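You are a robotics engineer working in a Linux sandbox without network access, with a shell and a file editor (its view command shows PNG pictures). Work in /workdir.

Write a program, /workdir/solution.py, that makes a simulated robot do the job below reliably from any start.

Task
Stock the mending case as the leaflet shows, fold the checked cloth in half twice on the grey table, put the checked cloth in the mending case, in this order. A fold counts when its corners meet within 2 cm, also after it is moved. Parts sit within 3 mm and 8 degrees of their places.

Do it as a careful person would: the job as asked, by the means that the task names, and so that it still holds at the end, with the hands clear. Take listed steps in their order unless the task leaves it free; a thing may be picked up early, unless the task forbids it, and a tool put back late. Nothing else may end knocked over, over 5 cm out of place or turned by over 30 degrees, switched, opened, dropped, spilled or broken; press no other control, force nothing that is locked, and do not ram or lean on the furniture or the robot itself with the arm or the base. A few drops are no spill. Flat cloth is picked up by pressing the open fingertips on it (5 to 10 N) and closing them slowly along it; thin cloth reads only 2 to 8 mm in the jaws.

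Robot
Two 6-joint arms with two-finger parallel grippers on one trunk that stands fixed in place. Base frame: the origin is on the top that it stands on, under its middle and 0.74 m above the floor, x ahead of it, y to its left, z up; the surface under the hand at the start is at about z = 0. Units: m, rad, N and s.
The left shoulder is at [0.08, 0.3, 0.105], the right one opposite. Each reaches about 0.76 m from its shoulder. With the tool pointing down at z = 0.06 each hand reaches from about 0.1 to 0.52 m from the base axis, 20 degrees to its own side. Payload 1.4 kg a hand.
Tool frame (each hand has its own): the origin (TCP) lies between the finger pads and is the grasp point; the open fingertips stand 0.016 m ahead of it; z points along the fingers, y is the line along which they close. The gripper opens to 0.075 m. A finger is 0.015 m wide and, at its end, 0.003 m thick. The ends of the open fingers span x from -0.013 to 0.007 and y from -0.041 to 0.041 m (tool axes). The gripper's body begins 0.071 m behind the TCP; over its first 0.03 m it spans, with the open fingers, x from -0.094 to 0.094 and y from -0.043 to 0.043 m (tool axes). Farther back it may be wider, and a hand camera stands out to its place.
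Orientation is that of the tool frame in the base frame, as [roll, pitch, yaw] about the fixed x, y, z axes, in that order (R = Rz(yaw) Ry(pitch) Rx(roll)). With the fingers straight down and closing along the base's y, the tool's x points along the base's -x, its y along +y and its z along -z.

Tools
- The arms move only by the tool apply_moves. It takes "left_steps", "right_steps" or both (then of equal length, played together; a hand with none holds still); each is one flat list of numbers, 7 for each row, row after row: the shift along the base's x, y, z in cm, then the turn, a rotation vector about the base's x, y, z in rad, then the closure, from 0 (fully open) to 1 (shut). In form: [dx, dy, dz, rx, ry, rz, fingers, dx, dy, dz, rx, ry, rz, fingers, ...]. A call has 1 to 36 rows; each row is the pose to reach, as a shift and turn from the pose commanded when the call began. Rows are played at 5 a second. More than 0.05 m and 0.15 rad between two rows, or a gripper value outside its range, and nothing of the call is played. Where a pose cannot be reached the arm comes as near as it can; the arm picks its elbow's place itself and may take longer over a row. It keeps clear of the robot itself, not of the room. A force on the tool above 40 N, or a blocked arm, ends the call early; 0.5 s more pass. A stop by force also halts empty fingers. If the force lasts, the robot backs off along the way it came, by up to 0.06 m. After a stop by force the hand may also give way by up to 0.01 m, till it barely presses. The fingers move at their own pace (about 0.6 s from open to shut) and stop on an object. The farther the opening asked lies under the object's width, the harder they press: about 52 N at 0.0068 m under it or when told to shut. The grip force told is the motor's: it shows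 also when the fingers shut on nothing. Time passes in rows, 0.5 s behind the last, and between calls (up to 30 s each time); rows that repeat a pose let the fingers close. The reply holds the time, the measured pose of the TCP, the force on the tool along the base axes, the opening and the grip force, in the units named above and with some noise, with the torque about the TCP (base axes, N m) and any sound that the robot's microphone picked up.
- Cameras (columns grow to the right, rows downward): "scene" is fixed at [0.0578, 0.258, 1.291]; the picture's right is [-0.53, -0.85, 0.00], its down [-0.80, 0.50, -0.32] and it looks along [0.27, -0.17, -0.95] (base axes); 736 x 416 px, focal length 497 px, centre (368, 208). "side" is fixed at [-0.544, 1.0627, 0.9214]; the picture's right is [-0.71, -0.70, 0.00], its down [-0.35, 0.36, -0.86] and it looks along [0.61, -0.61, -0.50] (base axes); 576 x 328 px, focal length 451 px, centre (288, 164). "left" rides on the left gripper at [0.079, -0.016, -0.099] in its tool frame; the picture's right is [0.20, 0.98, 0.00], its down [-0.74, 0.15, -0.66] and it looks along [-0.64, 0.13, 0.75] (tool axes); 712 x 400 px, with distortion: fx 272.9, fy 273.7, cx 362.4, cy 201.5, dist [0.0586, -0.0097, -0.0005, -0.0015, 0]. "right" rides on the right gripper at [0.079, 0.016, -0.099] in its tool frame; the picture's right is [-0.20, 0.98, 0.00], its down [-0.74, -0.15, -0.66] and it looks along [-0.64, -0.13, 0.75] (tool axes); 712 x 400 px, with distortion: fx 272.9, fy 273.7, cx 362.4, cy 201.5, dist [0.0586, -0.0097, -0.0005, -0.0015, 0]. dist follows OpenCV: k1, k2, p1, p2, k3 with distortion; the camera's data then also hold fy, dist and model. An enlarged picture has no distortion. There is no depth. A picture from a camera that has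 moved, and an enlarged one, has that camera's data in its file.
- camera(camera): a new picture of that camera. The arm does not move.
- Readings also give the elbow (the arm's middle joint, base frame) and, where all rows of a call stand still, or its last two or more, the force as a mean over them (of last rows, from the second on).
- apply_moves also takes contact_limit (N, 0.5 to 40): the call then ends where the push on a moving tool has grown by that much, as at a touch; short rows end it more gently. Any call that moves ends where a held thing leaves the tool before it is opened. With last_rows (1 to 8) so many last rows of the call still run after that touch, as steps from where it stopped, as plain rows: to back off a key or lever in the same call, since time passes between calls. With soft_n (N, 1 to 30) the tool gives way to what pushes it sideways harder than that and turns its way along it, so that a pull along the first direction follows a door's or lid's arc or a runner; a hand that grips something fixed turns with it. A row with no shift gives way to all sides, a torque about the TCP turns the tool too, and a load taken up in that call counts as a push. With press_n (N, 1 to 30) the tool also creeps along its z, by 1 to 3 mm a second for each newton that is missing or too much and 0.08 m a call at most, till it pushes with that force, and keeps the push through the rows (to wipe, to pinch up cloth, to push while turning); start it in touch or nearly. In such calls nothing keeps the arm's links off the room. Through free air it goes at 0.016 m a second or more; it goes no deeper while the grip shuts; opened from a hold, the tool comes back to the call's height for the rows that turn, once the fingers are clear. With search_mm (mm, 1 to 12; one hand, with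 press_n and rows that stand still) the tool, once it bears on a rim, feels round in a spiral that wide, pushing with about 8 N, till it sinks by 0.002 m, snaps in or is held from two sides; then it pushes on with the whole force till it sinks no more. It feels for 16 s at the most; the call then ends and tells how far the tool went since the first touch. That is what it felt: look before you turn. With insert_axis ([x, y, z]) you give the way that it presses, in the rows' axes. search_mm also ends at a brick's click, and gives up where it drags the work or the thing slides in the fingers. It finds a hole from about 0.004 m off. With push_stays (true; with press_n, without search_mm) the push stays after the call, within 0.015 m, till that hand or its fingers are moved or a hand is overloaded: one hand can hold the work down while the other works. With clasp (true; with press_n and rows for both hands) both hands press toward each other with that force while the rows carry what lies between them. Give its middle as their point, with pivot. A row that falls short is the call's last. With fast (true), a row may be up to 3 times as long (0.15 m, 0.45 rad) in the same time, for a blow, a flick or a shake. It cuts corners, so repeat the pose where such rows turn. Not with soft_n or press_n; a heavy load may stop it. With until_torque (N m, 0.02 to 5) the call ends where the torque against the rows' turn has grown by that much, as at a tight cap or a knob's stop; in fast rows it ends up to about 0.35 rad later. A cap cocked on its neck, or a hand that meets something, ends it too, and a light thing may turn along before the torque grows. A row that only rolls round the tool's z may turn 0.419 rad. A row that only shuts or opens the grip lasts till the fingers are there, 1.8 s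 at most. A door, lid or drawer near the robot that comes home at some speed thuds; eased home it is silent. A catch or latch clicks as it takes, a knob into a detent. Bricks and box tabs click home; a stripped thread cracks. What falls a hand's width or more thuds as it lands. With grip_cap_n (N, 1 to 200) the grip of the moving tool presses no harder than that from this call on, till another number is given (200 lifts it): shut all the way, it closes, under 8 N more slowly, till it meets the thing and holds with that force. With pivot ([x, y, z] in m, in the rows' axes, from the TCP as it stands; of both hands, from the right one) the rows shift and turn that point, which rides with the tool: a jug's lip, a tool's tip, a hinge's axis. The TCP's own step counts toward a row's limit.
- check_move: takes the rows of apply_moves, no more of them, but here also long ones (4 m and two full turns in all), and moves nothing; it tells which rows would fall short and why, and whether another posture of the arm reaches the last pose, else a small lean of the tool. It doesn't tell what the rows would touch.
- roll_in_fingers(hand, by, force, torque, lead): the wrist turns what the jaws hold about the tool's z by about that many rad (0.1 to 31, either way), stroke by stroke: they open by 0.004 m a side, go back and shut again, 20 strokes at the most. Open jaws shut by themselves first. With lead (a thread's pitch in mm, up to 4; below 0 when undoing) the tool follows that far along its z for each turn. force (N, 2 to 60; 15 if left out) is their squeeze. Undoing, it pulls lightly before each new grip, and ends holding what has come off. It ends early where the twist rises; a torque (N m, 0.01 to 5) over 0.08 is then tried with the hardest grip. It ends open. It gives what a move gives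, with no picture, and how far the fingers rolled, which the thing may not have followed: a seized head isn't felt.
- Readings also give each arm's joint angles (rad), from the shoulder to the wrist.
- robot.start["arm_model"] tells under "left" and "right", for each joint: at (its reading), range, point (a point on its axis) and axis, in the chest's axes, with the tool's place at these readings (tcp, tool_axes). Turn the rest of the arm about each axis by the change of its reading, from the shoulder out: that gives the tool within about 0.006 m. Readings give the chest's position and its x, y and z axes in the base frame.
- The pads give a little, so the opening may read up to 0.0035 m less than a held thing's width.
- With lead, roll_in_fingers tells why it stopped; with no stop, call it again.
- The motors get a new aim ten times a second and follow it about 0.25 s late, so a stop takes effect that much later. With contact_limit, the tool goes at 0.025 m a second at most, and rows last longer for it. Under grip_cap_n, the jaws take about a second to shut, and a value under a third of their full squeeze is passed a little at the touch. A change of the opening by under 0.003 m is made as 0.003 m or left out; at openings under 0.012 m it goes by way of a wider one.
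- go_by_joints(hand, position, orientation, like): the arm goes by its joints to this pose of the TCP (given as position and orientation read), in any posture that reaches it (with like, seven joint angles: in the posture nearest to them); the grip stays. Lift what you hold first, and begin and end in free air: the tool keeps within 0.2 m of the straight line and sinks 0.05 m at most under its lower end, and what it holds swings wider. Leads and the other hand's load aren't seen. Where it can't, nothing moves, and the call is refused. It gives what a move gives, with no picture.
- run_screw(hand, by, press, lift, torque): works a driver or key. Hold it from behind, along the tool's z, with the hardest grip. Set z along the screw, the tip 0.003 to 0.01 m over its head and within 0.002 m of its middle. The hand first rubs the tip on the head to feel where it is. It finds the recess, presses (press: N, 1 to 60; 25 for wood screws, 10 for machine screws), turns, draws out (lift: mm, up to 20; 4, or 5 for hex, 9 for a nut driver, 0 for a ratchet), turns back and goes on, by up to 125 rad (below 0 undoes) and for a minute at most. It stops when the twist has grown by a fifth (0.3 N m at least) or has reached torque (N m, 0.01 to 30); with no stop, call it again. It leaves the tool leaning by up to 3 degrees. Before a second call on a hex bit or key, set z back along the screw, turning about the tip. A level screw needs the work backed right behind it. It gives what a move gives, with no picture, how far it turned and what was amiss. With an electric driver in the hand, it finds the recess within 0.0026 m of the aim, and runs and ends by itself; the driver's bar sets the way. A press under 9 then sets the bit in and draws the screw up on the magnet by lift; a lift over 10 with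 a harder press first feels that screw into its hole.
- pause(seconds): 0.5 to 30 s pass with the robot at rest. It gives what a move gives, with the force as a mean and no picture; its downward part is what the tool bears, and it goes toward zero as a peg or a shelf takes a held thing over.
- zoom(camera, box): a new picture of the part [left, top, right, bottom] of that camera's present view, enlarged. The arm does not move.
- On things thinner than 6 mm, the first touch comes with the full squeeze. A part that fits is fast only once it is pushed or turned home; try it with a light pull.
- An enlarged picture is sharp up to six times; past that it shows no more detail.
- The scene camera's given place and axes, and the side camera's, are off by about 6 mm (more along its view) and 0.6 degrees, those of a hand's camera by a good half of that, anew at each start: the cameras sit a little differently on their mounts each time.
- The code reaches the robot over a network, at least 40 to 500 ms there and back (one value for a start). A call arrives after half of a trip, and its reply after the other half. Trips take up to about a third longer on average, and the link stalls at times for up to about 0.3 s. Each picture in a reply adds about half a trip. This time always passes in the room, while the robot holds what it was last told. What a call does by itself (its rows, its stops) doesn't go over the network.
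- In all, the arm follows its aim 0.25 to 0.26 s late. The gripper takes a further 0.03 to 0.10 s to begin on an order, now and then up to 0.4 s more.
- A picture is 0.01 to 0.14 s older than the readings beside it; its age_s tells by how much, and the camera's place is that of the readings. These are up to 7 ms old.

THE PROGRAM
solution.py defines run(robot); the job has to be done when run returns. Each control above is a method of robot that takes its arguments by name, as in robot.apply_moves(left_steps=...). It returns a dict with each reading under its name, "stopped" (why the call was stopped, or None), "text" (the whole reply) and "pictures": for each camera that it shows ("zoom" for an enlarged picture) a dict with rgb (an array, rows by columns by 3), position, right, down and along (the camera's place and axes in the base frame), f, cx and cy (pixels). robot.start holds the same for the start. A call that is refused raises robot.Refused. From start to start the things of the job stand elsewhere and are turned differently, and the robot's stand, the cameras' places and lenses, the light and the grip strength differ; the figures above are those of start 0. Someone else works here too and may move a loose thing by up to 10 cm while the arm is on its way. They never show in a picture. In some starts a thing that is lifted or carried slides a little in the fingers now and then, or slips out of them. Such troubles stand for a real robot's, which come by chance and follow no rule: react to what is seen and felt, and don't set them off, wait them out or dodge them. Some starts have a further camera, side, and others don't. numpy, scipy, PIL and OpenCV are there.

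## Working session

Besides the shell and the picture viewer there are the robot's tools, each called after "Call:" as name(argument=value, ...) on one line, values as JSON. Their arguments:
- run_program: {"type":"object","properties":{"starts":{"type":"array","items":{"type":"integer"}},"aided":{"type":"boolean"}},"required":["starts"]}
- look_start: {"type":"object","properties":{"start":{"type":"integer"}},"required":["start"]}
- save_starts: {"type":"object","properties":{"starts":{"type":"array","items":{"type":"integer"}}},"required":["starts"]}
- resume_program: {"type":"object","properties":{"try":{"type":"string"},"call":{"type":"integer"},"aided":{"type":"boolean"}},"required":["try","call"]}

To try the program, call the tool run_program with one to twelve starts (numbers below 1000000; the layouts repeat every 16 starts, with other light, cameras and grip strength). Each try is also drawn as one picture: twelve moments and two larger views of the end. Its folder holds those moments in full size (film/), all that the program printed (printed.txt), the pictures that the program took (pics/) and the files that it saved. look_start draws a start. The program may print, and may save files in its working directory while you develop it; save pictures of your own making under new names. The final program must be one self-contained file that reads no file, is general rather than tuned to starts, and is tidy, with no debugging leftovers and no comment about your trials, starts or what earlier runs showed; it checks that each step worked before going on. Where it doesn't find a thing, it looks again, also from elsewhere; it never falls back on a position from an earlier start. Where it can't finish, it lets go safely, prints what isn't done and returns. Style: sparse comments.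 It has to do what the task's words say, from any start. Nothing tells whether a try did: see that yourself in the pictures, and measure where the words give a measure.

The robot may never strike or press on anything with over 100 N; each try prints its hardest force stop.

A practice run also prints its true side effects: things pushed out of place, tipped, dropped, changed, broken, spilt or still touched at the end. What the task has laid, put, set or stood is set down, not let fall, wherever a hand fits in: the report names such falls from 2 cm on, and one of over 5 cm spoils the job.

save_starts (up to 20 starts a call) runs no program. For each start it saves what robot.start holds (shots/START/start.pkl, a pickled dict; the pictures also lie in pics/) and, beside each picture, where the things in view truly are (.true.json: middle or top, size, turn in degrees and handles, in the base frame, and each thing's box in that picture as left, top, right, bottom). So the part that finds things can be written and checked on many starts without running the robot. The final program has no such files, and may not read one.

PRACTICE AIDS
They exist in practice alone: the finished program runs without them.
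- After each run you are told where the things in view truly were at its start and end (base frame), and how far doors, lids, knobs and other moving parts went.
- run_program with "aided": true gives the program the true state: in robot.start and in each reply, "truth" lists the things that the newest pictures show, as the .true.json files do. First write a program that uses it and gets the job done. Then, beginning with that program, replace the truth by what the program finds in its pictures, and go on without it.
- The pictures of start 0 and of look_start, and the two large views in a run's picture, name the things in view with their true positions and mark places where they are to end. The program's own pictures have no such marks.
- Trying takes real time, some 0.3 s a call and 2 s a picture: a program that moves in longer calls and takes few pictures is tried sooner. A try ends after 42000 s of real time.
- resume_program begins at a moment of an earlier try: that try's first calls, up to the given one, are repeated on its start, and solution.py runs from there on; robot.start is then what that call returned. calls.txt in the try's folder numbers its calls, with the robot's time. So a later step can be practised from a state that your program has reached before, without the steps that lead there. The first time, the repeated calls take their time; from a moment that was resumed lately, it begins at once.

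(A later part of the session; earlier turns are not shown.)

```bash
cd /workdir && cat src/5_robot.py
```

```text
# --------------------------------------------------------------- the robot

PLAY = np.array([.003, .0015, .0015, .005, .005, .005])
STIFFNESS = np.array([80, 80, 80, 10, 10, 10])
QUIVER = np.array([.004, .012, -.011, .011, .005, 0])
BULK = np.array([[-.005, 0, -.012, .045], [-.04, 0, -.065, .065], [-.044, 0, -.13, .04],
                 [.03, 0, -.11, .025], [.088, 0, -.11, .035]])


def picture_frame(picture):
    axes = np.array([picture['right'], picture['down'], picture['along']]).T
    return pose(picture['position'], Rotation.from_matrix(axes).as_matrix())


def screened(points, eye, centres, radii):
    """Which points lie behind any of the balls."""
    along = unit(points - eye) @ (centres - eye).T
    aside = norm(centres - eye) ** 2 - along ** 2
    return ((aside < radii ** 2) & (along > 0) & (along < norm(points - eye)[:, None])).any(1)


class Camera:
    def __init__(self, rig, name):
        self.rig, self.name = rig, name
        picture = rig.call('camera', camera=name)['pictures'][name]
        self.frame, self.size = picture_frame(picture), np.array(picture['rgb'].shape[1::-1])
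        self.focal, self.centre = picture['f'], np.array([picture['cx'], picture['cy']])
        self.cast = tint(grey_of(picture['rgb'])) - TABLE_TINT

    def pixels(self, local):
        return self.centre + self.focal * local[..., :2] / np.maximum(local[..., 2:], .005)

    def take(self, frame, screens, points=None):
        """A view of the points, or of all that the camera sees, and the frame given with it."""
        middle = half = self.size / 2
        if points is not None:
            pixels = np.clip(self.pixels(apply(inverse(frame), points)), 0, self.size)
            half = half * max((np.ptp(pixels, axis=0) / self.size).max(), 1 / 6)
            middle = np.clip((pixels.min(0) + pixels.max(0)) / 2, half, self.size - half)
        box = np.r_[middle - half, middle + half].round().astype(int).tolist()
        picture = self.rig.call('zoom', camera=self.name, box=box)['pictures']['zoom']
        view = View(picture['rgb'], picture['f'], (picture['cx'], picture['cy']), frame, self.cast, screens)
        return view, picture_frame(picture)


class Arm:
    """One arm. Poses are true ones; only aim, the commanded pose, is in the motors' terms."""

    def __init__(self, rig, side):
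        self.rig, self.room, self.side, self.root = rig, rig.room, side, ROOTS[side]
        self.camera = Camera(rig, side)
        self.take_reading()
        self.aim = self.read_pose
        self.mount = self.given_mount = inverse(self.aim) @ self.camera.frame
        self.offsets = np.zeros(6)
        self.opening = OPEN
        self.held = None
        self.mirror = np.array([1, 1 if side == 'right' else -1, 1, 1])

    def read(self, key):
        return np.array(self.rig.reading[f'{self.side}_{key}'], float)

    def take_reading(self):
        self.read_pose = pose(self.read('position'), Rotation.from_euler('xyz', self.read('orientation')).as_matrix())

    def read_joints(self):
        return backward(ROOTS[self.side], self.read_pose)

    def true_joints(self, read_pose):
        joints = backward(ROOTS[self.side], read_pose) + self.offsets
        return joints + sag(joints)

    @property
    def joints(self):
        return self.true_joints(self.read_pose)

    @property
    def tool(self):
        return forward(self.root, self.joints)

    @property
    def goal(self):
        return forward(self.root, self.true_joints(self.aim))

    @property
    def gap(self):
        return float(self.read('finger_gap'))

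    @property
    def other(self):
        return self.rig.left if self is self.rig.right else self.rig.right

    def outward(self, point):
        return unit(flat(point - place(self.root)))

    def reaches(self, tools, margin=.015):
        return in_range(backward(self.root, tools) - self.offsets, margin)

    def aim_for(self, tools):
        joints = backward(self.root, np.array(tools))
        return forward(ROOTS[self.side], joints - sag(joints - sag(joints)) - self.offsets)

    def look(self, points=None):
        fingers = [[[x, side * (self.gap / 2 + y), z] for x, z in FINGER for y in (0, finger_thickness(z))]
                   for side in (1, -1)]
        body = grid([-.098, 0], [-.06, .06], [-.064, -.09])
        screens = [apply(inverse(self.mount), corners) for corners in (*fingers, body)]
        view, given = self.camera.take(self.tool @ self.mount, screens, points)
        self.read_pose = given @ inverse(self.given_mount)
        view.frame = self.tool @ self.mount
        keep(view, self.camera)  #D
        return view

    def bulk(self, joints):
        """Centres and radii of a few large balls that hold the whole arm."""
        sets = (*LINK_BALLS, BULK)
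        centres = [apply(frame, balls[:, :3]) for frame, balls in zip(links(self.root, joints), sets)]
        return np.concatenate(centres, -2), np.vstack(sets)[:, 3]

    def apart(self, joints, other_joints):
        (mine, radii), (theirs, _) = self.bulk(joints), self.other.bulk(other_joints)
        return (norm(mine[..., None, :] - theirs[..., None, :, :]) - radii - radii[:, None]).min((-1, -2))

    def clearance(self, tools, gap=None, held=None, without=None, alone=False):
        """The least room round the arm at each tool pose; -1 where it is out of reach."""
        joints = backward(self.root, np.array(tools))
        reached = in_range(joints - self.offsets)
        room = np.full(len(joints), -1.)
        if not reached.any():
            return room
        frames = links(self.root, joints[reached])
        hand = np.vstack([finger_balls(max(self.gap, self.opening) if gap is None else gap),
                          HAND_BALLS * self.mirror])
        if held is not None:
            hand = np.vstack([hand, held.balls()])
        sets = (*LINK_BALLS, hand)
        points = np.concatenate([apply(frame, balls[:, :3]) for frame, balls in zip(frames, sets)], 1)
        around = np.minimum(self.room.distance(points, without), points[..., 2] + .004) - np.vstack(sets)[:, 3]
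        near = [around.min(1), self_clearance(self.side, joints[reached], hand)]
        if not alone:
            near.append(self.apart(joints[reached], self.other.joints))
        room[reached] = np.min(near, 0)
        return room

    def sweep(self, stops):
        """Closely spaced tool poses on a way through the stops along which the joints turn evenly."""
        way = [stops[:1]]
        for start, end in zip(stops, stops[1:]):
            first, last = backward(self.root, np.array([start, end]))
            count = int((abs(last - first) * [.4, .4, .4, .3, .2, .13]).sum() / .012) + 2
            tools = forward(self.root, np.linspace(first, last, count))
            tools[:, 2, 3] = np.maximum(tools[:, 2, 3], np.linspace(start[2, 3], end[2, 3], count))
            way.append(tools[1:])
        return np.concatenate(way)

    def raised(self, tool, height):
        """A reachable pose above the tool, leaning out or drawn in where it has to be."""
        outward = self.outward(place(tool))
        choices = np.array([nudged(tool, np.r_[height * Z - pull * outward, lean * np.cross(outward, Z)])
                            for pull in (0, .02, .05, .1) for lean in (0, .15, .3, .5, .8)])
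        return next(iter(choices[self.reaches(choices, .03)]), tool)

    def ways(self, start, end):
        yield [start, end]
        for height in (.05, .07, .09, .11, .13, .16, .2):
            yield [start, *(self.raised(tool, max(height - tool[2, 3], 0)) for tool in (start, end)), end]
        ends = backward(self.root, np.array([start, end]))
        for spread in np.linspace(.1, .7, 120):
            first, last = forward(self.root, ends + self.rig.random.normal(0, spread, (2, 6)) * [1, 1, 1, 1, .3, 1])
            yield [start, self.raised(first, .04), self.raised(last, .04), end]

    def travel(self, end, margin=.014):
        """Go to a pose through free air."""
        start = self.tool
        at_ends = np.maximum(self.clearance([start, end], held=self.held), [-.06, -.01]) - .002
        for stops in self.ways(start, end):
            if (self.clearance(stops[1:], held=self.held) < min(0, *at_ends)).any():
                continue
            way = self.sweep(stops)
            gone = np.r_[0, np.cumsum(norm(np.diff(place(way), axis=0)))]
            needed = np.minimum(margin, np.minimum(at_ends[0] + .15 * gone, at_ends[1] + .15 * (gone[-1] - gone)))
            if (self.clearance(way, held=self.held) >= needed)[gone > .004].all() and self.allows(paced(way)):
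                return self.follow(paced(way))
        raise Trouble(f'the {self.side} arm has no free way')

    def allows(self, tools, opening=None):
        """Whether the robot's own check passes these rows."""
        tools = np.array(tools)[np.unique(np.linspace(0, len(tools) - 1, 30).astype(int))]
        steps = self.steps(self.aim_for(tools), np.full(len(tools), self.opening if opening is None else opening))
        text = self.rig.call('check_move', **steps)['text']
        dev('check', text[:200], level=1 if 'fall short' in text else 3)  #D
        return 'fall short' not in text

    def steps(self, aims, openings):
        turns = rotvec(aims @ inverse(self.aim))
        for last, turn in zip(turns, turns[1:]):
            if norm(turn - last) > PI:
                turn -= 2 * PI * unit(turn)
        rows = np.c_[100 * (place(aims) - place(self.aim)), turns, np.clip(1 - openings / OPEN, 0, 1)]
        return {f'{self.side}_steps': rows.ravel().tolist()}

    def follow(self, tools, openings=None, **options):
        return self.rig.play({self: (tools, openings)}, **options)

    def glide(self, end, step=.015, **options):
        return self.follow(line(self.goal, end, step) + [end], **options)

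    def withdraw(self, distance=.055):
        """Draw the hand back along its fingers, or lift it where that is out of reach."""
        end = backed(self.goal, distance)
        self.glide(end if self.reaches(end, 0) else self.raised(self.goal, distance), .01)

    def quiver(self, tools, strengths):
        """Follow the poses with a small shake of all joints, which cancels their friction."""
        shake = np.outer(strengths * (-1) ** np.arange(len(tools)), QUIVER)
        self.follow([*forward(self.root, backward(self.root, np.array(tools)) + shake), tools[-1], tools[-1]])

    def settle(self, end, step=.015):
        way = line(self.goal, end, step)
        self.quiver(way + [end] * 8, np.r_[np.zeros(len(way)), np.linspace(1.9, .5, 8)])

    def pressing(self, tool, force):
        """The pose to command so that the soft joints press the fingertips down with this force."""
        joints = backward(self.root, tool)
        levers = (tip(forward(self.root, joints + 1e-4 * np.eye(6))) - tip(tool))[:, 2] / 1e-4
        return forward(self.root, joints - force * levers / STIFFNESS)

    def leaning(self, tools):
        """The poses, smoothly leant outward about the fingertips where they are out of reach."""
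        leans, rows = np.arange(0, 1.2, .03), np.arange(len(tools))
        axes = np.cross(self.outward(tip(np.array(tools))), Z)
        needed = np.array([leans[self.reaches(swung(tool, np.outer(leans, axis)), .04).argmax()]
                           for tool, axis in zip(tools, axes)])
        needed = (needed - .05 * abs(rows[:, None] - rows)).max(1)
        return [swung(tool, lean * axis) for tool, lean, axis in zip(tools, needed, axes)]

    def set_opening(self, opening, rows=2, **options):
        start = min(self.gap, OPEN) if self.opening < self.gap - .002 else self.opening
        openings = np.r_[np.linspace(start, opening, rows + 1)[1:], opening, opening]
        return self.follow([self.goal] * len(openings), openings, **options)

    def retake_aim(self):
        """Command the present pose anew: pressing and stops leave the commanded one uncertain."""
        self.aim = self.read_pose
        with suppress(Trouble):
            self.rig.call('go_by_joints', hand=self.side, position=self.read('position').tolist(),
                          orientation=self.read('orientation').tolist(), like=self.read('joint angles').tolist())

    def viewpoints(self, target, distances, count=400, margin=.02):
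        """Free tool poses from which the camera has the target in front of the fingers."""
        draw = self.rig.random.uniform
        yaw = heading(self.outward(target)) + draw(-1.9, 1.9, count) * draw(.2, 1, count)
        tilts = rot(draw(-.4, .4, (count, 3)) * [1, 1, 0])
        matrices = tilts @ hand_down(yaw, draw(-.35, .35, count))
        sight = place(self.mount) + np.outer(draw(*distances, count), self.mount[:3, :3] @ unit(Z - .33 * Y))
        tools = pose(target - (matrices @ sight[..., None])[..., 0], matrices)
        return tools[self.clearance(tools, held=self.held) > margin]

    def sees(self, tools, points):
        """Which points the camera has in view, beside the fingers, at each tool pose."""
        shares = self.camera.pixels(apply(inverse(tools @ self.mount), points)) / self.camera.size
        across, down = abs(shares[..., 0] - .5), shares[..., 1]
        return (across < .45) & (down > .06) & (down < .38 + across)

    def effort(self, tools):
        return abs(backward(self.root, tools) - self.joints) @ [1, 1, .7, .5, .5, .3]

    def go_to_any(self, tools):
        for tool in tools[:8]:
            with suppress(Trouble):
                return self.travel(tool)
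        raise Trouble(f'the {self.side} arm cannot get there')

    def stand_aside(self, points):
        """Leave the scene camera's sight of the points, and the room above them."""
        joints = np.array([[swing, *posture, 0, 0] for swing in span(1.8, .15) for posture in
                           ((-.5, .15, -.6), (-.9, .35, -.45), (-.3, -.3, -.7), (.1, .1, -.9))])
        tools = np.concatenate([[self.tool], forward(self.root, joints)])
        tools = tools[self.clearance(tools, held=self.held) > .03]
        eyes = place(self.rig.scene.frame), points.mean(0) + 9 * Z
        hidden = [sum(screened(points, eye, centres, radii + spare).mean() for eye, spare in zip(eyes, (.015, .08)))
                  for centres, radii in map(self.bulk, backward(self.root, tools))]
        tools = tools[np.argsort(np.array(hidden) + .002 * self.effort(tools))]
        if len(tools) and self.effort(tools[0]) > .01:
            self.go_to_any(tools)

    def calibrate(self, sightings):
        """Fit joint offsets, camera mount and root to pairs of joint readings and camera frames."""
        readings, cameras = map(np.array, zip(*sightings))
        doubt = np.r_[[.04] * 6, [.004] * 3, [.006] * 3, .02, .02, .005, .012, .012, 1e-4]

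        def model(unknown):
            return unknown[:6], nudged(self.given_mount, unknown[6:12]), nudged(ROOTS[self.side], unknown[12:])

        def misses(shares):
            offsets, mount, root = model(shares * doubt)
            miss = backward(root, cameras @ inverse(mount)) - readings - offsets - sag(readings + offsets)
            miss = np.nan_to_num(miss / PLAY, nan=50)
            return np.r_[(miss / (1 + (norm(miss)[:, None] / 6) ** 2) ** .4).ravel(), shares]
        fit = least_squares(misses, np.zeros(18))
        self.offsets, self.mount, self.root = model(fit.x * doubt)
        dev('calibrated', self.side, fit.x * doubt * 1000, 'rms', np.sqrt((fit.fun[:-18].reshape(-1, 6) ** 2).mean(0)) * PLAY * 1000, level=1 if len(sightings) > 8 else 2)  #D


def paced(way, step=.035, turn=.12):
    """Rows along closely spaced poses, slow at both ends."""
    strides = np.maximum(norm(np.diff(place(way), axis=0)) / step, norm(rotvec(way[1:] @ inverse(way[:-1]))) / turn)
    gone = np.r_[0, np.cumsum(strides + 1e-9)]
    count = int(gone[-1]) + 4
    speeds = np.minimum(np.minimum(np.arange(count) + 1, count - np.arange(count)), 4)
    marks = np.interp(np.cumsum(speeds) / speeds.sum() * gone[-1], gone, np.arange(len(way)))
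    places = np.array([np.interp(marks, np.arange(len(way)), axis) for axis in place(way).T]).T
    turns = Slerp(np.arange(len(way)), Rotation.from_matrix(way[:, :3, :3]))(marks)
    return [*pose(places, turns.as_matrix()), way[-1]]


class Rig:
    """The robot with its arms and cameras."""

    def __init__(self, robot):
        self.robot, self.reading, self.room = robot, robot.start, Room()
        self.random = np.random.default_rng(0)
        self.scene = Camera(self, 'scene')
        self.left, self.right = self.arms = Arm(self, 'left'), Arm(self, 'right')

    def call(self, control, **arguments):
        try:
            reply = getattr(self.robot, control)(**arguments)
        except self.robot.Refused as refusal:
            dev('REFUSED', control, str(refusal))  #D
            raise Trouble(f'the robot refused {control}: {refusal}') from None
        if 'right_position' in reply:
            self.reading = reply
            for arm in self.arms:
                arm.take_reading()
        note_call(self, control, arguments, reply)  #D
        return reply

    def play(self, plans, **options):
        """Play poses and openings, given for each arm that moves. Returns whether a touch ended them."""
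        rows = {}
        for arm, (tools, openings) in plans.items():
            if np.isnan(backward(arm.root, np.array(tools))).any():
                raise Trouble(f'the {arm.side} arm is too short')
            dev_room(arm, tools)  #D
            rows[arm] = arm.aim_for(tools), np.broadcast_to(arm.opening if openings is None else openings, len(tools))
        count = len(tools)
        for some in np.array_split(np.arange(count), -(-count // 24)):
            steps = {}
            for arm, (aims, openings) in rows.items():
                steps.update(arm.steps(aims[some], openings[some]))
            reply = self.call('apply_moves', **steps, **options)
            short = 'out of reach' in reply['text']
            for arm, (aims, openings) in rows.items():
                arm.aim, arm.opening = aims[some[-1]], openings[some[-1]]
                if reply['stopped'] or short and norm(place(arm.aim) - place(arm.read_pose)) > .015:
                    arm.aim = arm.read_pose
                    if 'contact_limit' not in options:
                        raise Stopped(reply['stopped'] or f'the {arm.side} arm fell short')
            if reply['stopped']:
                return True
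        return False

    def carry(self, ways, step=.012, opening=None):
        """Move the hands in step through their lists of poses."""
        rows = {arm: [arm.goal] for arm in ways}
        for stops in zip(*ways.values()):
            count = max(len(line(rows[arm][-1], stop, step, .07)) for arm, stop in zip(ways, stops))
            for arm, stop in zip(ways, stops):
                rows[arm] += line(rows[arm][-1], stop, 1, PI, count)
        self.play({arm: (arm.leaning(tools[1:] + tools[-1:]), opening) for arm, tools in rows.items()})

    def look(self, points=None):
        """A view from the scene camera with the arms masked out."""
        screens = [ring(centre, radius, 10)[0] for arm in self.arms for centres, radii in [arm.bulk(arm.joints)]
                   for centre, radius in zip(apply(inverse(self.scene.frame), centres), radii)]
        view, _ = self.scene.take(self.scene.frame, screens, points)
        keep(view, self.scene)  #D
        return view


def varied(arm, tools, seen):
    """The tool poses, first those whose posture differs most from the postures seen."""
    joints = backward(arm.root, tools)
    novelty = np.min([norm((joints - old) * [1.5, 1.5, 1, 1, 1.5, .45]) for old in seen], 0)
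    return tools[np.argsort(.12 * arm.effort(tools) - novelty)]


def calibrate_on_case(arm, centre):
    """Calibrate an arm on views of the case, taken from all over the area round centre."""
    case, draw = arm.room.case, arm.rig.random.uniform
    board = apply(case, grid([0, .06], [-.1, 0, .1], [BOARD]))
    sightings, postures = [], []
    arm.set_opening(.015)
    for _ in range(22):
        places = centre + draw([-.15, -.18, .125 if len(sightings) < 3 else .105], [.15, .18, .19], (2500, 3))
        yaws = heading(board.mean(0) + .1 * arm.outward(centre) - places) + draw(-2, 2, 2500)
        tools = pose(places, rot(draw(-.4, .4, (2500, 3)) * [1, 1, 0]) @ hand_down(yaws, draw(-.3, .7, 2500)))
        tools = tools[arm.sees(tools, board).all(1)]
        tools = tools[arm.clearance(tools) > .035]
        arm.go_to_any(varied(arm, tools, postures) if postures else tools[np.argsort(arm.effort(tools))])
        postures.append(arm.joints)
        view = arm.look(apply(case, rectangle(-.05, .3, .14, 0)) if len(sightings) > 2 else None)
        camera = fit_case(view, spot_case(view, case) if len(sightings) < 5 else case, .008)
        if camera is not None:
            sightings.append((arm.read_joints(), case @ camera))
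            arm.calibrate(sightings)
        if len(sightings) == 11:
            break
    if len(sightings) < 5:
        raise Trouble(f'the {arm.side} hand does not see the case well enough')


def learn_room(rig):
    """Find table, leaflet and case, and calibrate the scene camera and both arms on the case."""
    room = rig.room

    def find_furniture(view):
        (room.table, _), (leaflet, merit) = find_table(view), find_leaflet(view)
        room.leaflet = leaflet if merit > .35 else None
        dev('table', place(room.table), 'leaflet', place(leaflet), merit)  #D

    find_furniture(rig.look())
    for sideways in (-.25, 0, -.45, .25):
        area = grid(np.linspace(.18, .55, 8), sideways + span(.24, .04), [0])
        for arm in rig.arms:
            arm.stand_aside(area)
        overview = rig.look()
        room.case = find_case(overview)
        if room.case is not None:
            break
    else:
        raise Trouble('the mending case was not found')
    from_scene = fit_case(rig.look(apply(room.case, rectangle(-.05, .32, .14, 0))), room.case, .006)
    if from_scene is not None:
        seen = rig.scene.frame @ inverse(from_scene)
        room.case = pose(place(room.case), rot(heading(seen[:3, 0]) * Z))
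        overview.frame = rig.scene.frame = room.case @ from_scene
    find_furniture(overview)
    calibrate_on_case(rig.left, apply(room.case, [.06, .34, 0]))
    rig.left.stand_aside(grid(np.linspace(.1, .55, 8), np.linspace(-.4, .35, 12), [0]))
    calibrate_on_case(rig.right, apply(room.case, [.07, -.05, 0]))
```

```bash
cd /workdir && grep -n "def body_distance" -B22 -A32 src/1_geometry.py; for r in runs/060*; do grep -h " slide" $r/log.txt | cut -c1-110; done
```

```text
20 38s  slide [0.3    0.0743 0.    ] 0.0493 left right [0.34 0.17 0.29 0.19] [ 0.34 -0.06  0.31 -0.04] expect 
87 162s  slide [0.28   0.0393 0.    ] 1.6034 left [ 0.33  0.22  0.14 -0.04] expect sheet [249.  -6.] -3.14 [34
96 179s  slide [0.28   0.0393 0.    ] 0.0618 left [0.29 0.03 0.32 0.07] expect sheet [280.  39.] 1.57 [175. 34
169 314s  slide [ 0.3969 -0.0413  0.    ] -1.6506 left [ 0.33  0.11  0.45 -0.04] expect sheet [397. -41.] -1.5
16 29s  slide [0.3    0.0378 0.    ] -0.3113 left right [0.28 0.1  0.34 0.15] [ 0.28 -0.13  0.26 -0.07] expect
81 143s  slide [0.28   0.0028 0.    ] 1.5386 left [ 0.31  0.21  0.11 -0.06] expect sheet [248. -16.] 1.57 [171
92 161s  slide [0.28   0.0028 0.    ] 0.0455 right [ 0.26 -0.    0.29  0.01] expect sheet [280.   3.] 1.53 [17
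155 269s  slide [ 0.3984 -0.1076  0.    ] -1.7372 right [ 0.39  0.05  0.4  -0.16] expect sheet [ 398. -108.] -
16 29s  slide [0.3    0.0845 0.    ] 0.0502 left right [0.33 0.19 0.29 0.2 ] [ 0.33 -0.04  0.31 -0.03] expect 
83 150s  slide [0.28   0.0495 0.    ] 1.5409 left [ 0.3   0.24  0.14 -0.04] expect sheet [254.  12.] 1.57 [172
92 167s  slide [0.28   0.0495 0.    ] 0.0592 left [0.3  0.05 0.32 0.08] expect sheet [280.  50.] 1.57 [172. 33
155 284s  slide [ 0.3929 -0.0226  0.    ] -1.7284 left [0.29 0.14 0.47 0.02] expect sheet [418. -25.] -1.57 [1
20 36s  slide [0.3    0.0753 0.    ] 0.0596 left right [0.33 0.17 0.29 0.19] [ 0.33 -0.06  0.31 -0.04] expect 
87 157s  slide [0.28   0.0403 0.    ] 1.5946 left [ 0.31  0.23  0.14 -0.06] expect sheet [249.  -4.] 3.14 [344
96 174s  slide [0.28   0.0403 0.    ] 0.0509 left [0.29 0.04 0.32 0.07] expect sheet [280.  40.] 1.57 [174. 34
159 287s  slide [ 0.384  -0.0394  0.    ] -1.5833 left [ 0.33  0.13  0.43 -0.02] expect sheet [384. -39.] -1.5
16 31s  slide [0.3    0.0552 0.    ] -0.4422 left right [0.33 0.16 0.35 0.16] [ 0.33 -0.07  0.25 -0.05] expect
80 160s  slide [0.28   0.0202 0.    ] 1.5658 left [ 0.32  0.2   0.14 -0.06] expect sheet [254. -31.] 1.57 [171
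89 178s  slide [0.28   0.0202 0.    ] 0.0707 left [0.3  0.03 0.32 0.07] expect sheet [280.  20.] 1.57 [172. 33
152 305s  slide [ 0.434 -0.076  0.   ] -1.7498 left [ 0.29  0.08  0.47 -0.05] expect sheet [440. -83.] -1.57 [
```

```bash
cd /workdir && cat mock.py | head -60; cat > t40.py <<'EOF'
from devlib import *
import solution as S
from solution import *
import pickle
rig=S.load_state(open('rigs/13.pkl','rb').read())
L,R=rig.arms
for y in (0.,.04,.133):
  for gx in (.28,.3):
    sh=Sheet(planar(np.array([.355,y+.07,0])),[.17,.335]); mid=place(sh.frame); goal=np.array([gx,y,0]); part=-PI/2
    drift=rot(-part/2*Z)@(goal-mid)/np.sinc(part/2/PI); m=sh.arc(drift,part)
    W={}
    for arm,s in ((L,1),(R,-1)):
        pts=apply(m,[mid+[0,s*.125,0]])[:,0]; turns=heading(m[:,:3,0])
        for tw in (0,.5,-.5,1,-1):
            yaws=heading(arm.outward(pts.mean(0)))+turns-turns.mean()+tw
            way=np.array(arm.leaning(at_tip(pts,hand_down(yaws)))); W[arm.side,tw]=backward(arm.root,way),arm.clearance(shifted(way,.01*Z),0,alone=True).min()
    print(y,gx,'own',[round(W[s,t][1]*1000) for s in('left','right') for t in (0,.5,-.5,1,-1)],'apart',[[round(L.apart(W['left',a][0],W['right',b][0]).min()*1000) for b in (0,1,-1)] for a in (0,1,-1)])
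EOF
python3 t40.py
```

```text
"""mock.py starts...: dry-run the built solution.py's cloth main with ideal kinematics and vision"""
import sys,pickle,os,types,numpy as np
src=open('/workdir/solution.py').read()
for n in map(int,sys.argv[1:]):
    M=types.ModuleType('sol'); sys.modules['sol']=M; G=M.__dict__; exec(compile(src,'solution.py','exec'),G)
    start=pickle.load(open(f'/workdir/shots/{n}/start.pkl','rb')); os.makedirs('/tmp/mock',exist_ok=True); os.chdir('/tmp/mock')
    R=G['Rotation']; pose=G['pose']
    class Robot:
        class Refused(Exception): pass
        def __init__(s):
            s.start=start; s.r={k:v for k,v in start.items() if k!='pictures'}; s.r['text']=''; s.r['stopped']=None
        def apply_moves(s,**k):
            for h in ('left','right'):
                if h+'_steps' in k:
                    rows=np.array(k[h+'_steps']).reshape(-1,7); d=np.diff(np.vstack([np.zeros(7),rows]),axis=0)
                    assert len(rows)<=36 and np.isfinite(rows).all()
                    if np.linalg.norm(d[:,:3],axis=1).max()>5 or np.linalg.norm(d[:,3:6],axis=1).max()>.15: raise s.Refused('row too long')
                    l=rows[-1]; s.r[h+'_position']=np.array(s.r[h+'_position'])+l[:3]/100
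                    s.r[h+'_orientation']=(R.from_rotvec(l[3:6])*R.from_euler('xyz',s.r[h+'_orientation'])).as_euler('xyz'); s.r[h+'_finger_gap']=max(.075*(1-l[6]),.003)
            s.r['clock']+=len(rows)/5+.8; return dict(s.r)
        def check_move(s,**k): return dict(text='')
        def pause(s,**k): return dict(s.r)
        def camera(s,**k): return dict(s.r)
        def go_by_joints(s,**k): return dict(s.r)
    G['Arm'].look=lambda s,p=None:None; G['Rig'].look=lambda s,p=None:None
    G['find_corner']=lambda v,g,*a,**k:g; G['dev_now']=lambda *a:None; G['save_state']=lambda *a:None; G['true_corners']=lambda r:None
    def fs(views,room):
        f=sys._getframe(1).f_locals['self']
        return f.sheet or G['Sheet'](pose(G['apply'](room.case,[.1,.36,0]),G['rot'](.2*G['Z'])),[.34,.34],.93)
    G['find_sheet']=fs; G['cloth_evidence']=lambda v,p:np.ones(len(p))
    for f in ('left_behind',): G[f]=lambda *a:False
    G['run'](Robot()); print('==',n); os.system("grep -v '^[0-9]* [0-9]*s    ' log.txt | grep -E 'TIGHT|CRASH|slide|END|TROUBLE' | cut -c1-210")
0.0 0.28 own [14, 14, 14, 14, 14, 14, 14, 14, 14, 14] apart [[12, -6, 46], [10, 2, 28], [17, 18, 44]]
0.0 0.3 own [-1000, -1000, 14, -1000, 14, 14, 14, 14, 14, 14] apart [[-4, -26, 30], [10, -6, 28], [7, 8, 36]]
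0.04 0.28 own [14, 14, 14, 14, 14, 14, 14, 14, 14, 14] apart [[16, -9, 46], [9, -4, 23], [15, 8, 42]]
0.04 0.3 own [14, 14, 14, 14, 14, 14, 14, 14, 14, 14] apart [[3, -20, 34], [9, -12, 23], [8, 2, 34]]
0.133 0.28 own [14, 14, 14, 14, 14, -1000, 14, -1000, 14, -1000] apart [[-12, -48, 5], [-5, -40, 9], [10, -30, 5]]
0.133 0.3 own [14, 14, 14, 14, 14, -1000, 14, -1000, 14, -1000] apart [[-13, -44, 1], [-6, -39, 6], [5, -27, 3]]
```

```bash
cd /workdir && head -12 src/1_geometry.py && python3 - <<'EOF'
from ed import *
f='7_cloth.py'
between(f,"    def slides(self, goal, turn):","    def slide(self, goal, turn):",'''    def slides(self, goal, turn):
        """Fingertip spots, drift and turn of slides toward the goal, best first. An open cloth needs both hands."""
        rig, sheet, middle = self.rig, self.sheet, place(self.sheet.frame)
        long = sheet.size > .75 * CLOTH
        across = Y if long.all() else sheet.frame[:3, long.argmax()] * np.sign(sheet.frame[1, long.argmax()])
        choices = []
        for part in (turn, .75 * turn, turn / 2, 0):
            drift, left_over = rot(-part / 2 * Z) @ (goal - middle) / np.sinc(part / 2 / PI), .12 * abs(turn - part)
            if long.any():
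                choices += [(left_over + abs(ahead), dict(zip(rig.arms, middle + ahead * X + np.outer([.12, -.12], across))),
                             drift, part) for ahead in (0, -.03, .03)]
            if not long.all():
                choices += [(left_over + misfit + .01 * norm(spot - place(arm.root)), {arm: spot}, fitting, part)
                            for misfit, spot, fitting in sheet.tows(drift, part) for arm in rig.arms]
        return [choice[1:] for choice in sorted(choices, key=lambda choice: choice[0])]

    def plan_slides(self, goal, turn):
        """The cloth's motions and the hands' ways for the slides that there is room for."""
        def room_round(points):
            return np.minimum(self.room.distance(points), body_distance(points)).min()

        def ways_for(arm, points, turns):
            for twist in (0, .5, -.5, 1, -1):
                yaws = heading(arm.outward(points.mean(0))) + turns - turns.mean() + twist
                way = np.array(arm.leaning(at_tip(points, hand_down(yaws))))
                if arm.clearance(shifted(way, .01 * Z), 0, alone=True).min() > .012:
                    yield way

        def apart(ways):
            joints = [backward(arm.root, way) for arm, way in zip(self.rig.arms, ways)]
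            return min(self.rig.left.apart(*joints).min(), .03) if ways[1:] else .03

        area = self.sheet.points() + .005 * Z
        for spots, drift, part in self.slides(goal, turn):
            motions = self.sheet.arc(drift, part)
            tracks = {arm: apply(motions, [spot])[:, 0] for arm, spot in spots.items()}
            if any(abs(norm(flat(track - place(arm.root))) - .39).max() > .2 for arm, track in tracks.items()):
                continue
            if room_round(apply(motions, area)) < min(room_round(area) - .005, .005):
                continue
            ways = max(product(*(ways_for(arm, track, heading(motions[:, :3, 0])) for arm, track in tracks.items())),
                       key=apart, default=None)
            if ways and apart(ways) > .01:
                yield motions, dict(zip(spots, ways))

''')
between(f,"        motions, ways = self.plan_slide(goal, turn)","        rig.carry({arm: [shifted(way[0], .01 * Z)]",'''        for motions, ways in islice(self.plan_slides(goal, turn), 6):
            with suppress(Trouble):
                for arm in rig.arms:
                    if arm not in ways:
                        arm.stand_aside(apply(motions[::4], self.sheet.points(.05)).reshape(-1, 3))
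                for arm, way in ways.items():
                    arm.set_opening(0)
                    arm.travel(arm.raised(way[0], .05))
                break
        else:
            raise Trouble('there is no room to slide the cloth')
''')
EOF
grep -n "^import\|^from" src/1_geometry.py; cat ed.py
```

```text
"""Stock the mending case, fold the checked cloth twice and lay it in the case."""
from contextlib import suppress
from functools import cached_property, partial
from itertools import product

import cv2
import numpy as np
from scipy.optimize import least_squares, linear_sum_assignment
from scipy.spatial.transform import Rotation, Slerp

PI = np.pi
X, Y, Z = np.eye(3)
2:from contextlib import suppress
3:from functools import cached_property, partial
4:from itertools import product
6:import cv2
7:import numpy as np
8:from scipy.optimize import least_squares, linear_sum_assignment
9:from scipy.spatial.transform import Rotation, Slerp
def sub(f,a,b,n=1):
    p='/workdir/src/'+f; s=open(p).read(); assert s.count(a)>=1,(f,a[:60]); assert n==0 or s.count(a)==n,(f,a[:60],s.count(a)); open(p,'w').write(s.replace(a,b))
def between(f,a,b,new):
    """replace from a up to (not including) b; b=None: to the end"""
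    p='/workdir/src/'+f; s=open(p).read(); assert s.count(a)==1,(f,a,s.count(a)); i=s.index(a); j=len(s) if b is None else s.index(b,i+1); open(p,'w').write(s[:i]+new+s[j:])
```

```bash
cd /workdir && sed -i 's/^from itertools import product/from itertools import islice, product/' src/1_geometry.py && python3 bx.py x/c10.py && time timeout 550 python3 -u mock.py 0 13 2 2>&1 | grep -v "stow\|stand_aside" | cut -c1-190
```

```text
2132 lines
== 0
15 26s  slide [0.3    0.1698 0.    ] -0.2 left right [0.36 0.34 0.32 0.29] [0.36 0.1  0.28 0.05] expect sheet [300. 170.] 0.00 [340. 340.] 0.93
31 60s  TIGHT r ['fold', 'make', 'take_up', 'pinch'] 4 [ 0.5  -0.02  0.03] own 185 range 0.34
32 62s  TIGHT r ['make', 'take_up', 'pinch', 'squeeze'] 4 [ 0.5  -0.02  0.03] own 173 range 0.23
33 66s  TIGHT r ['take_up', 'pinch', 'go', 'carry'] 8 [ 0.49 -0.01  0.03] own 176 range 0.25
63 143s  slide [0.28   0.1348 0.    ] -1.5708 left [0.34 0.11 0.17 0.13] expect sheet [237. 184.] -0.79 [166. 333.] 1.00
71 163s  slide [0.28   0.1348 0.    ] -0.7854 left [0.31 0.3  0.42 0.16] expect sheet [289. 131.] -1.57 [166. 333.] 1.00
97 228s  TIGHT r ['make', 'stroke_open', 'stroke', 'pin_and_open'] 11 [ 0.27 -0.03  0.07] own 160 range 0.73
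101 237s  TIGHT r ['make', 'stroke_open', 'stroke', 'pin_and_open'] 11 [ 0.28 -0.05  0.07] own 171 range 0.74
117 272s  slide [0.4443 0.1198 0.    ] -1.5708 left [0.34 0.21 0.49 0.13] expect sheet [444. 120.] -1.57 [166. 166.] 1.00
== 13
16 30s  slide [0.3    0.0743 0.    ] -0.2 left right [0.32 0.18 0.32 0.19] [ 0.32 -0.06  0.28 -0.04] expect sheet [300.  74.] 0.00 [340. 340.] 0.93
65 149s  slide [0.28   0.0393 0.    ] -1.5708 left right [0.34 0.22 0.4  0.04] [ 0.34 -0.02  0.16  0.04] expect sheet [280.  39.] -1.57 [166. 333.] 1.00
80 182s  TIGHT r ['fold', 'make', 'take_up', 'pinch'] 4 [ 0.4  -0.17  0.05] own 215 range 0.68
81 184s  TIGHT r ['make', 'take_up', 'pinch', 'squeeze'] 3 [ 0.42 -0.17  0.04] own 213 range 0.64
82 188s  TIGHT r ['take_up', 'pinch', 'go', 'carry'] 6 [ 0.42 -0.17  0.05] own 214 range 0.65
113 262s  slide [ 0.3969 -0.0413  0.    ] -1.5708 left [ 0.33  0.12  0.45 -0.02] expect sheet [397. -41.] -1.57 [166. 166.] 1.00
== 2
15 26s  slide [0.3    0.0378 0.    ] -0.2 left right [0.32 0.11 0.32 0.16] [ 0.32 -0.13  0.28 -0.08] expect sheet [300.  38.] 0.00 [340. 340.] 0.93
62 144s  slide [0.28   0.0028 0.    ] -1.5708 left right [0.34 0.18 0.4  0.  ] [ 0.34 -0.06  0.16  0.  ] expect sheet [280.   3.] -1.57 [166. 333.] 1.00
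108 257s  slide [ 0.3984 -0.1076  0.    ] -1.5708 right [ 0.4   0.04  0.4  -0.16] expect sheet [ 398. -108.] -1.57 [166. 166.] 1.00
real	0m7.438s
user	0m8.693s
sys	0m0.145s
```

Call:
run_program(starts=[2,9,29,45,0], aided=true)

```text
start 2: the program ran to its end; ended at 304 s after 185 calls; force stops 0; side effects: none; picture: runs/063_start2/film.png
truly, at the start (base frame, m): cotton spool middle [0.306, -0.59, 0.017], turned 42.0 degrees; cotton spool middle [0.118, -0.582, 0.017], turned -128.0 degrees; cotton spool middle [0.396, -0.587, 0.017], turned -150.0 degrees; cotton spool middle [-0.015, -0.398, 0.017], turned 23.0 degrees; cotton spool middle [0.114, -0.524, 0.017], turned 66.0 degrees; pin pot middle [0.403, -0.642, 0.013], turned 72.0 degrees; thimble middle [0.24, -0.616, 0.011], turned 137.0 degrees; needle tube middle [0.537, -0.478, 0.031], turned -17.0 degrees; tape measure middle [0.127, -0.659, 0.008], turned 171.0 degrees; checked cloth middle [0.277, -0.04, 0.001], its own corners [[0.059, 0.07, 0.002], [0.166, -0.246, 0.001], [0.483, -0.146, 0.001], [0.377, 0.17, 0.001]], 100% lying open; grey table top [0.298, -0.17, 0.0], turned -90.0 degrees; mending case top [0.391, -0.392, 0.005], turned -90.0 degrees; mending case middle [0.348, -0.392, 0.017], turned -90.0 degrees; mending kit leaflet middle [0.613, -0.023, 0.143], turned -88.0 degrees
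truly, at the end (base frame, m): cotton spool middle [0.306, -0.59, 0.017], turned 42.0 degrees; cotton spool middle [0.118, -0.582, 0.017], turned -128.0 degrees; cotton spool middle [0.396, -0.587, 0.017], turned -150.0 degrees; cotton spool middle [-0.015, -0.398, 0.017], turned 23.0 degrees; cotton spool middle [0.114, -0.524, 0.017], turned 66.0 degrees; pin pot middle [0.403, -0.642, 0.013], turned 72.0 degrees; thimble middle [0.24, -0.616, 0.011], turned 137.0 degrees; needle tube middle [0.537, -0.478, 0.031], turned -17.0 degrees; tape measure middle [0.127, -0.659, 0.008], turned 171.0 degrees; checked cloth middle [0.392, -0.357, 0.011], its own corners [[0.32, -0.292, 0.044], [0.317, -0.283, 0.006], [0.318, -0.282, 0.008], [0.337, -0.282, 0.006]], 25% lying open; grey table top [0.298, -0.17, 0.0], turned -90.0 degrees; mending case top [0.391, -0.392, 0.005], turned -90.0 degrees; mending case middle [0.348, -0.392, 0.017], turned -90.0 degrees

start 9: the program ran to its end; ended at 353 s after 185 calls; force stops 0; side effects: none; picture: runs/063_start9/film.png
truly, at the start (base frame, m): cotton spool middle [0.367, -0.557, 0.017], turned -92.0 degrees; cotton spool middle [0.422, -0.606, 0.017], turned 103.0 degrees; cotton spool middle [0.454, -0.67, 0.017], turned 170.0 degrees; cotton spool middle [0.14, -0.508, 0.017], turned 2.0 degrees; cotton spool middle [0.188, -0.489, 0.017], turned 12.0 degrees; pin pot middle [0.661, -0.443, 0.013], turned 84.0 degrees; thimble middle [0.395, -0.515, 0.011], turned 91.0 degrees; needle tube middle [0.45, -0.559, 0.031], turned -173.0 degrees; tape measure middle [0.298, -0.525, 0.008], turned -175.0 degrees; checked cloth middle [0.336, 0.042, 0.001], its own corners [[0.105, 0.118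, 0.002], [0.256, -0.179, 0.001], [0.555, -0.034, 0.001], [0.404, 0.264, 0.001]], 100% lying open; grey table top [0.348, -0.12, 0.0], turned -90.0 degrees; mending case top [0.441, -0.342, 0.005], turned -90.0 degrees; mending kit leaflet middle [0.66, 0.069, 0.143], turned -92.0 degrees; mending case middle [0.398, -0.342, 0.017], turned -90.0 degrees
truly, at the end (base frame, m): cotton spool middle [0.367, -0.557, 0.017], turned -92.0 degrees; cotton spool middle [0.422, -0.606, 0.017], turned 103.0 degrees; cotton spool middle [0.454, -0.67, 0.017], turned 170.0 degrees; cotton spool middle [0.14, -0.508, 0.017], turned 2.0 degrees; cotton spool middle [0.188, -0.489, 0.017], turned 12.0 degrees; pin pot middle [0.661, -0.443, 0.013], turned 84.0 degrees; thimble middle [0.395, -0.515, 0.011], turned 91.0 degrees; needle tube middle [0.45, -0.559, 0.031], turned -173.0 degrees; tape measure middle [0.298, -0.525, 0.008], turned -175.0 degrees; checked cloth middle [0.452, -0.31, 0.011], its own corners [[0.373, -0.237, 0.032], [0.381, -0.234, 0.006], [0.388, -0.232, 0.007], [0.392, -0.232, 0.009]], 25% lying open; grey table top [0.348, -0.12, 0.0], turned -90.0 degrees; mending case top [0.441, -0.342, 0.005], turned -90.0 degrees; mending case middle [0.398, -0.342, 0.017], turned -90.0 degrees

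start 29: the program ran to its end; ended at 205 s after 117 calls; force stops 0; side effects: pressing cloth is still touched; picture: runs/063_start29/film.png
truly, at the start (base frame, m): cotton spool middle [0.056, -0.473, 0.017], turned -27.0 degrees; cotton spool middle [0.288, -0.62, 0.017], turned 107.0 degrees; cotton spool middle [0.468, -0.498, 0.017], turned 150.0 degrees; cotton spool middle [0.14, -0.47, 0.017], turned 128.0 degrees; cotton spool middle [0.198, -0.545, 0.017], turned -156.0 degrees; pin pot middle [0.396, -0.567, 0.013], turned 113.0 degrees; thimble middle [0.585, -0.343, 0.011], turned 150.0 degrees; needle tube middle [0.487, -0.581, 0.031], turned -117.0 degrees; tape measure middle [0.256, -0.475, 0.008], turned 70.0 degrees; checked cloth middle [0.334, 0.066, 0.001], its own corners [[0.168, 0.244, 0.002], [0.159, -0.089, 0.001], [0.491, -0.105, 0.001], [0.5, 0.229, 0.001]], 100% lying open; grey table top [0.298, -0.07, 0.0], turned -90.0 degrees; mending case top [0.391, -0.292, 0.005], turned -90.0 degrees; mending kit leaflet middle [0.613, 0.055, 0.143], turned -87.0 degrees
truly, at the end (base frame, m): cotton spool middle [0.056, -0.473, 0.017], turned -27.0 degrees; cotton spool middle [0.288, -0.62, 0.017], turned 107.0 degrees; cotton spool middle [0.468, -0.498, 0.017], turned 150.0 degrees; cotton spool middle [0.14, -0.47, 0.017], turned 128.0 degrees; cotton spool middle [0.198, -0.545, 0.017], turned -156.0 degrees; pin pot middle [0.396, -0.567, 0.013], turned 113.0 degrees; thimble middle [0.585, -0.343, 0.011], turned 150.0 degrees; needle tube middle [0.487, -0.581, 0.031], turned -117.0 degrees; tape measure middle [0.256, -0.475, 0.008], turned 70.0 degrees; checked cloth middle [0.342, 0.069, 0.013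], its own corners [[0.34, -0.004, 0.05], [0.265, -0.031, 0.001], [0.265, -0.024, 0.003], [0.332, 0.005, 0.074]], 28% lying open; grey table top [0.298, -0.07, 0.0], turned -90.0 degrees; mending case top [0.391, -0.292, 0.005], turned -90.0 degrees; mending kit leaflet middle [0.613, 0.055, 0.143], turned -87.0 degrees; mending case middle [0.348, -0.292, 0.017], turned -90.0 degrees

start 45: the program ran to its end; ended at 324 s after 190 calls; force stops 0; side effects: none; picture: runs/063_start45/film.png
truly, at the start (base frame, m): cotton spool middle [0.056, -0.473, 0.017], turned -27.0 degrees; cotton spool middle [0.288, -0.62, 0.017], turned 107.0 degrees; cotton spool middle [0.468, -0.498, 0.017], turned 150.0 degrees; cotton spool middle [0.14, -0.47, 0.017], turned 128.0 degrees; cotton spool middle [0.198, -0.545, 0.017], turned -156.0 degrees; pin pot middle [0.396, -0.567, 0.013], turned 113.0 degrees; thimble middle [0.585, -0.343, 0.011], turned 150.0 degrees; needle tube middle [0.487, -0.581, 0.031], turned -117.0 degrees; tape measure middle [0.256, -0.475, 0.008], turned 70.0 degrees; checked cloth middle [0.334, 0.066, 0.001], its own corners [[0.168, 0.244, 0.002], [0.159, -0.089, 0.001], [0.491, -0.105, 0.001], [0.5, 0.229, 0.001]], 100% lying open; grey table top [0.298, -0.07, 0.0], turned -90.0 degrees; mending case top [0.391, -0.292, 0.005], turned -90.0 degrees; mending kit leaflet middle [0.613, 0.055, 0.143], turned -87.0 degrees
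truly, at the end (base frame, m): cotton spool middle [0.056, -0.473, 0.017], turned -27.0 degrees; cotton spool middle [0.288, -0.62, 0.017], turned 107.0 degrees; cotton spool middle [0.468, -0.498, 0.017], turned 150.0 degrees; cotton spool middle [0.14, -0.47, 0.017], turned 128.0 degrees; cotton spool middle [0.198, -0.545, 0.017], turned -156.0 degrees; pin pot middle [0.396, -0.567, 0.013], turned 113.0 degrees; thimble middle [0.585, -0.343, 0.011], turned 150.0 degrees; needle tube middle [0.487, -0.581, 0.031], turned -117.0 degrees; tape measure middle [0.256, -0.475, 0.008], turned 70.0 degrees; checked cloth middle [0.387, -0.27, 0.011], its own corners [[0.298, -0.205, 0.03], [0.313, -0.209, 0.006], [0.311, -0.209, 0.007], [0.309, -0.185, 0.007]], 27% lying open; grey table top [0.298, -0.07, 0.0], turned -90.0 degrees; mending case top [0.391, -0.292, 0.005], turned -90.0 degrees; mending kit leaflet middle [0.613, 0.055, 0.143], turned -87.0 degrees

start 0: the program ran to its end; ended at 262 s after 123 calls; force stops 0; side effects: none; picture: runs/063_start0/film.png
truly, at the start (base frame, m): cotton spool middle [0.608, -0.289, 0.017], turned -85.0 degrees; cotton spool middle [0.57, -0.341, 0.017], turned -99.0 degrees; cotton spool middle [0.171, -0.197, 0.017], turned 55.0 degrees; cotton spool middle [0.337, -0.315, 0.017], turned 88.0 degrees; cotton spool middle [0.617, -0.213, 0.017], turned -111.0 degrees; pin pot middle [0.293, -0.381, 0.013], turned 149.0 degrees; thimble middle [0.333, -0.47, 0.011], turned -112.0 degrees; needle tube middle [0.398, -0.299, 0.031], turned 33.0 degrees; tape measure middle [0.475, -0.467, 0.008], turned -158.0 degrees; checked cloth middle [0.386, 0.232, 0.001], its own corners [[0.227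, 0.417, 0.002], [0.205, 0.084, 0.001], [0.536, 0.055, 0.001], [0.559, 0.388, 0.001]], 100% lying open; grey table top [0.348, 0.08, 0.0], turned -90.0 degrees; mending case top [0.441, -0.142, 0.005], turned -90.0 degrees; mending case middle [0.398, -0.142, 0.017], turned -90.0 degrees; mending kit leaflet middle [0.647, 0.203, 0.143], turned -90.0 degrees
truly, at the end (base frame, m): cotton spool middle [0.608, -0.289, 0.017], turned -85.0 degrees; cotton spool middle [0.57, -0.341, 0.017], turned -99.0 degrees; cotton spool middle [0.171, -0.197, 0.017], turned 55.0 degrees; cotton spool middle [0.337, -0.315, 0.017], turned 88.0 degrees; cotton spool middle [0.617, -0.213, 0.017], turned -111.0 degrees; pin pot middle [0.293, -0.381, 0.013], turned 149.0 degrees; thimble middle [0.333, -0.47, 0.011], turned -112.0 degrees; needle tube middle [0.398, -0.299, 0.031], turned 33.0 degrees; tape measure middle [0.475, -0.467, 0.008], turned -158.0 degrees; checked cloth middle [0.279, 0.13, 0.002], its own corners [[0.453, 0.056, 0.001], [0.125, 0.036, 0.001], [0.122, 0.052, 0.002], [0.436, 0.078, 0.003]], 52% lying open; grey table top [0.348, 0.08, 0.0], turned -90.0 degrees; mending case top [0.441, -0.142, 0.005], turned -90.0 degrees; mending kit leaflet middle [0.647, 0.203, 0.143], turned -90.0 degrees; mending case middle [0.398, -0.142, 0.017], turned -90.0 degrees
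```

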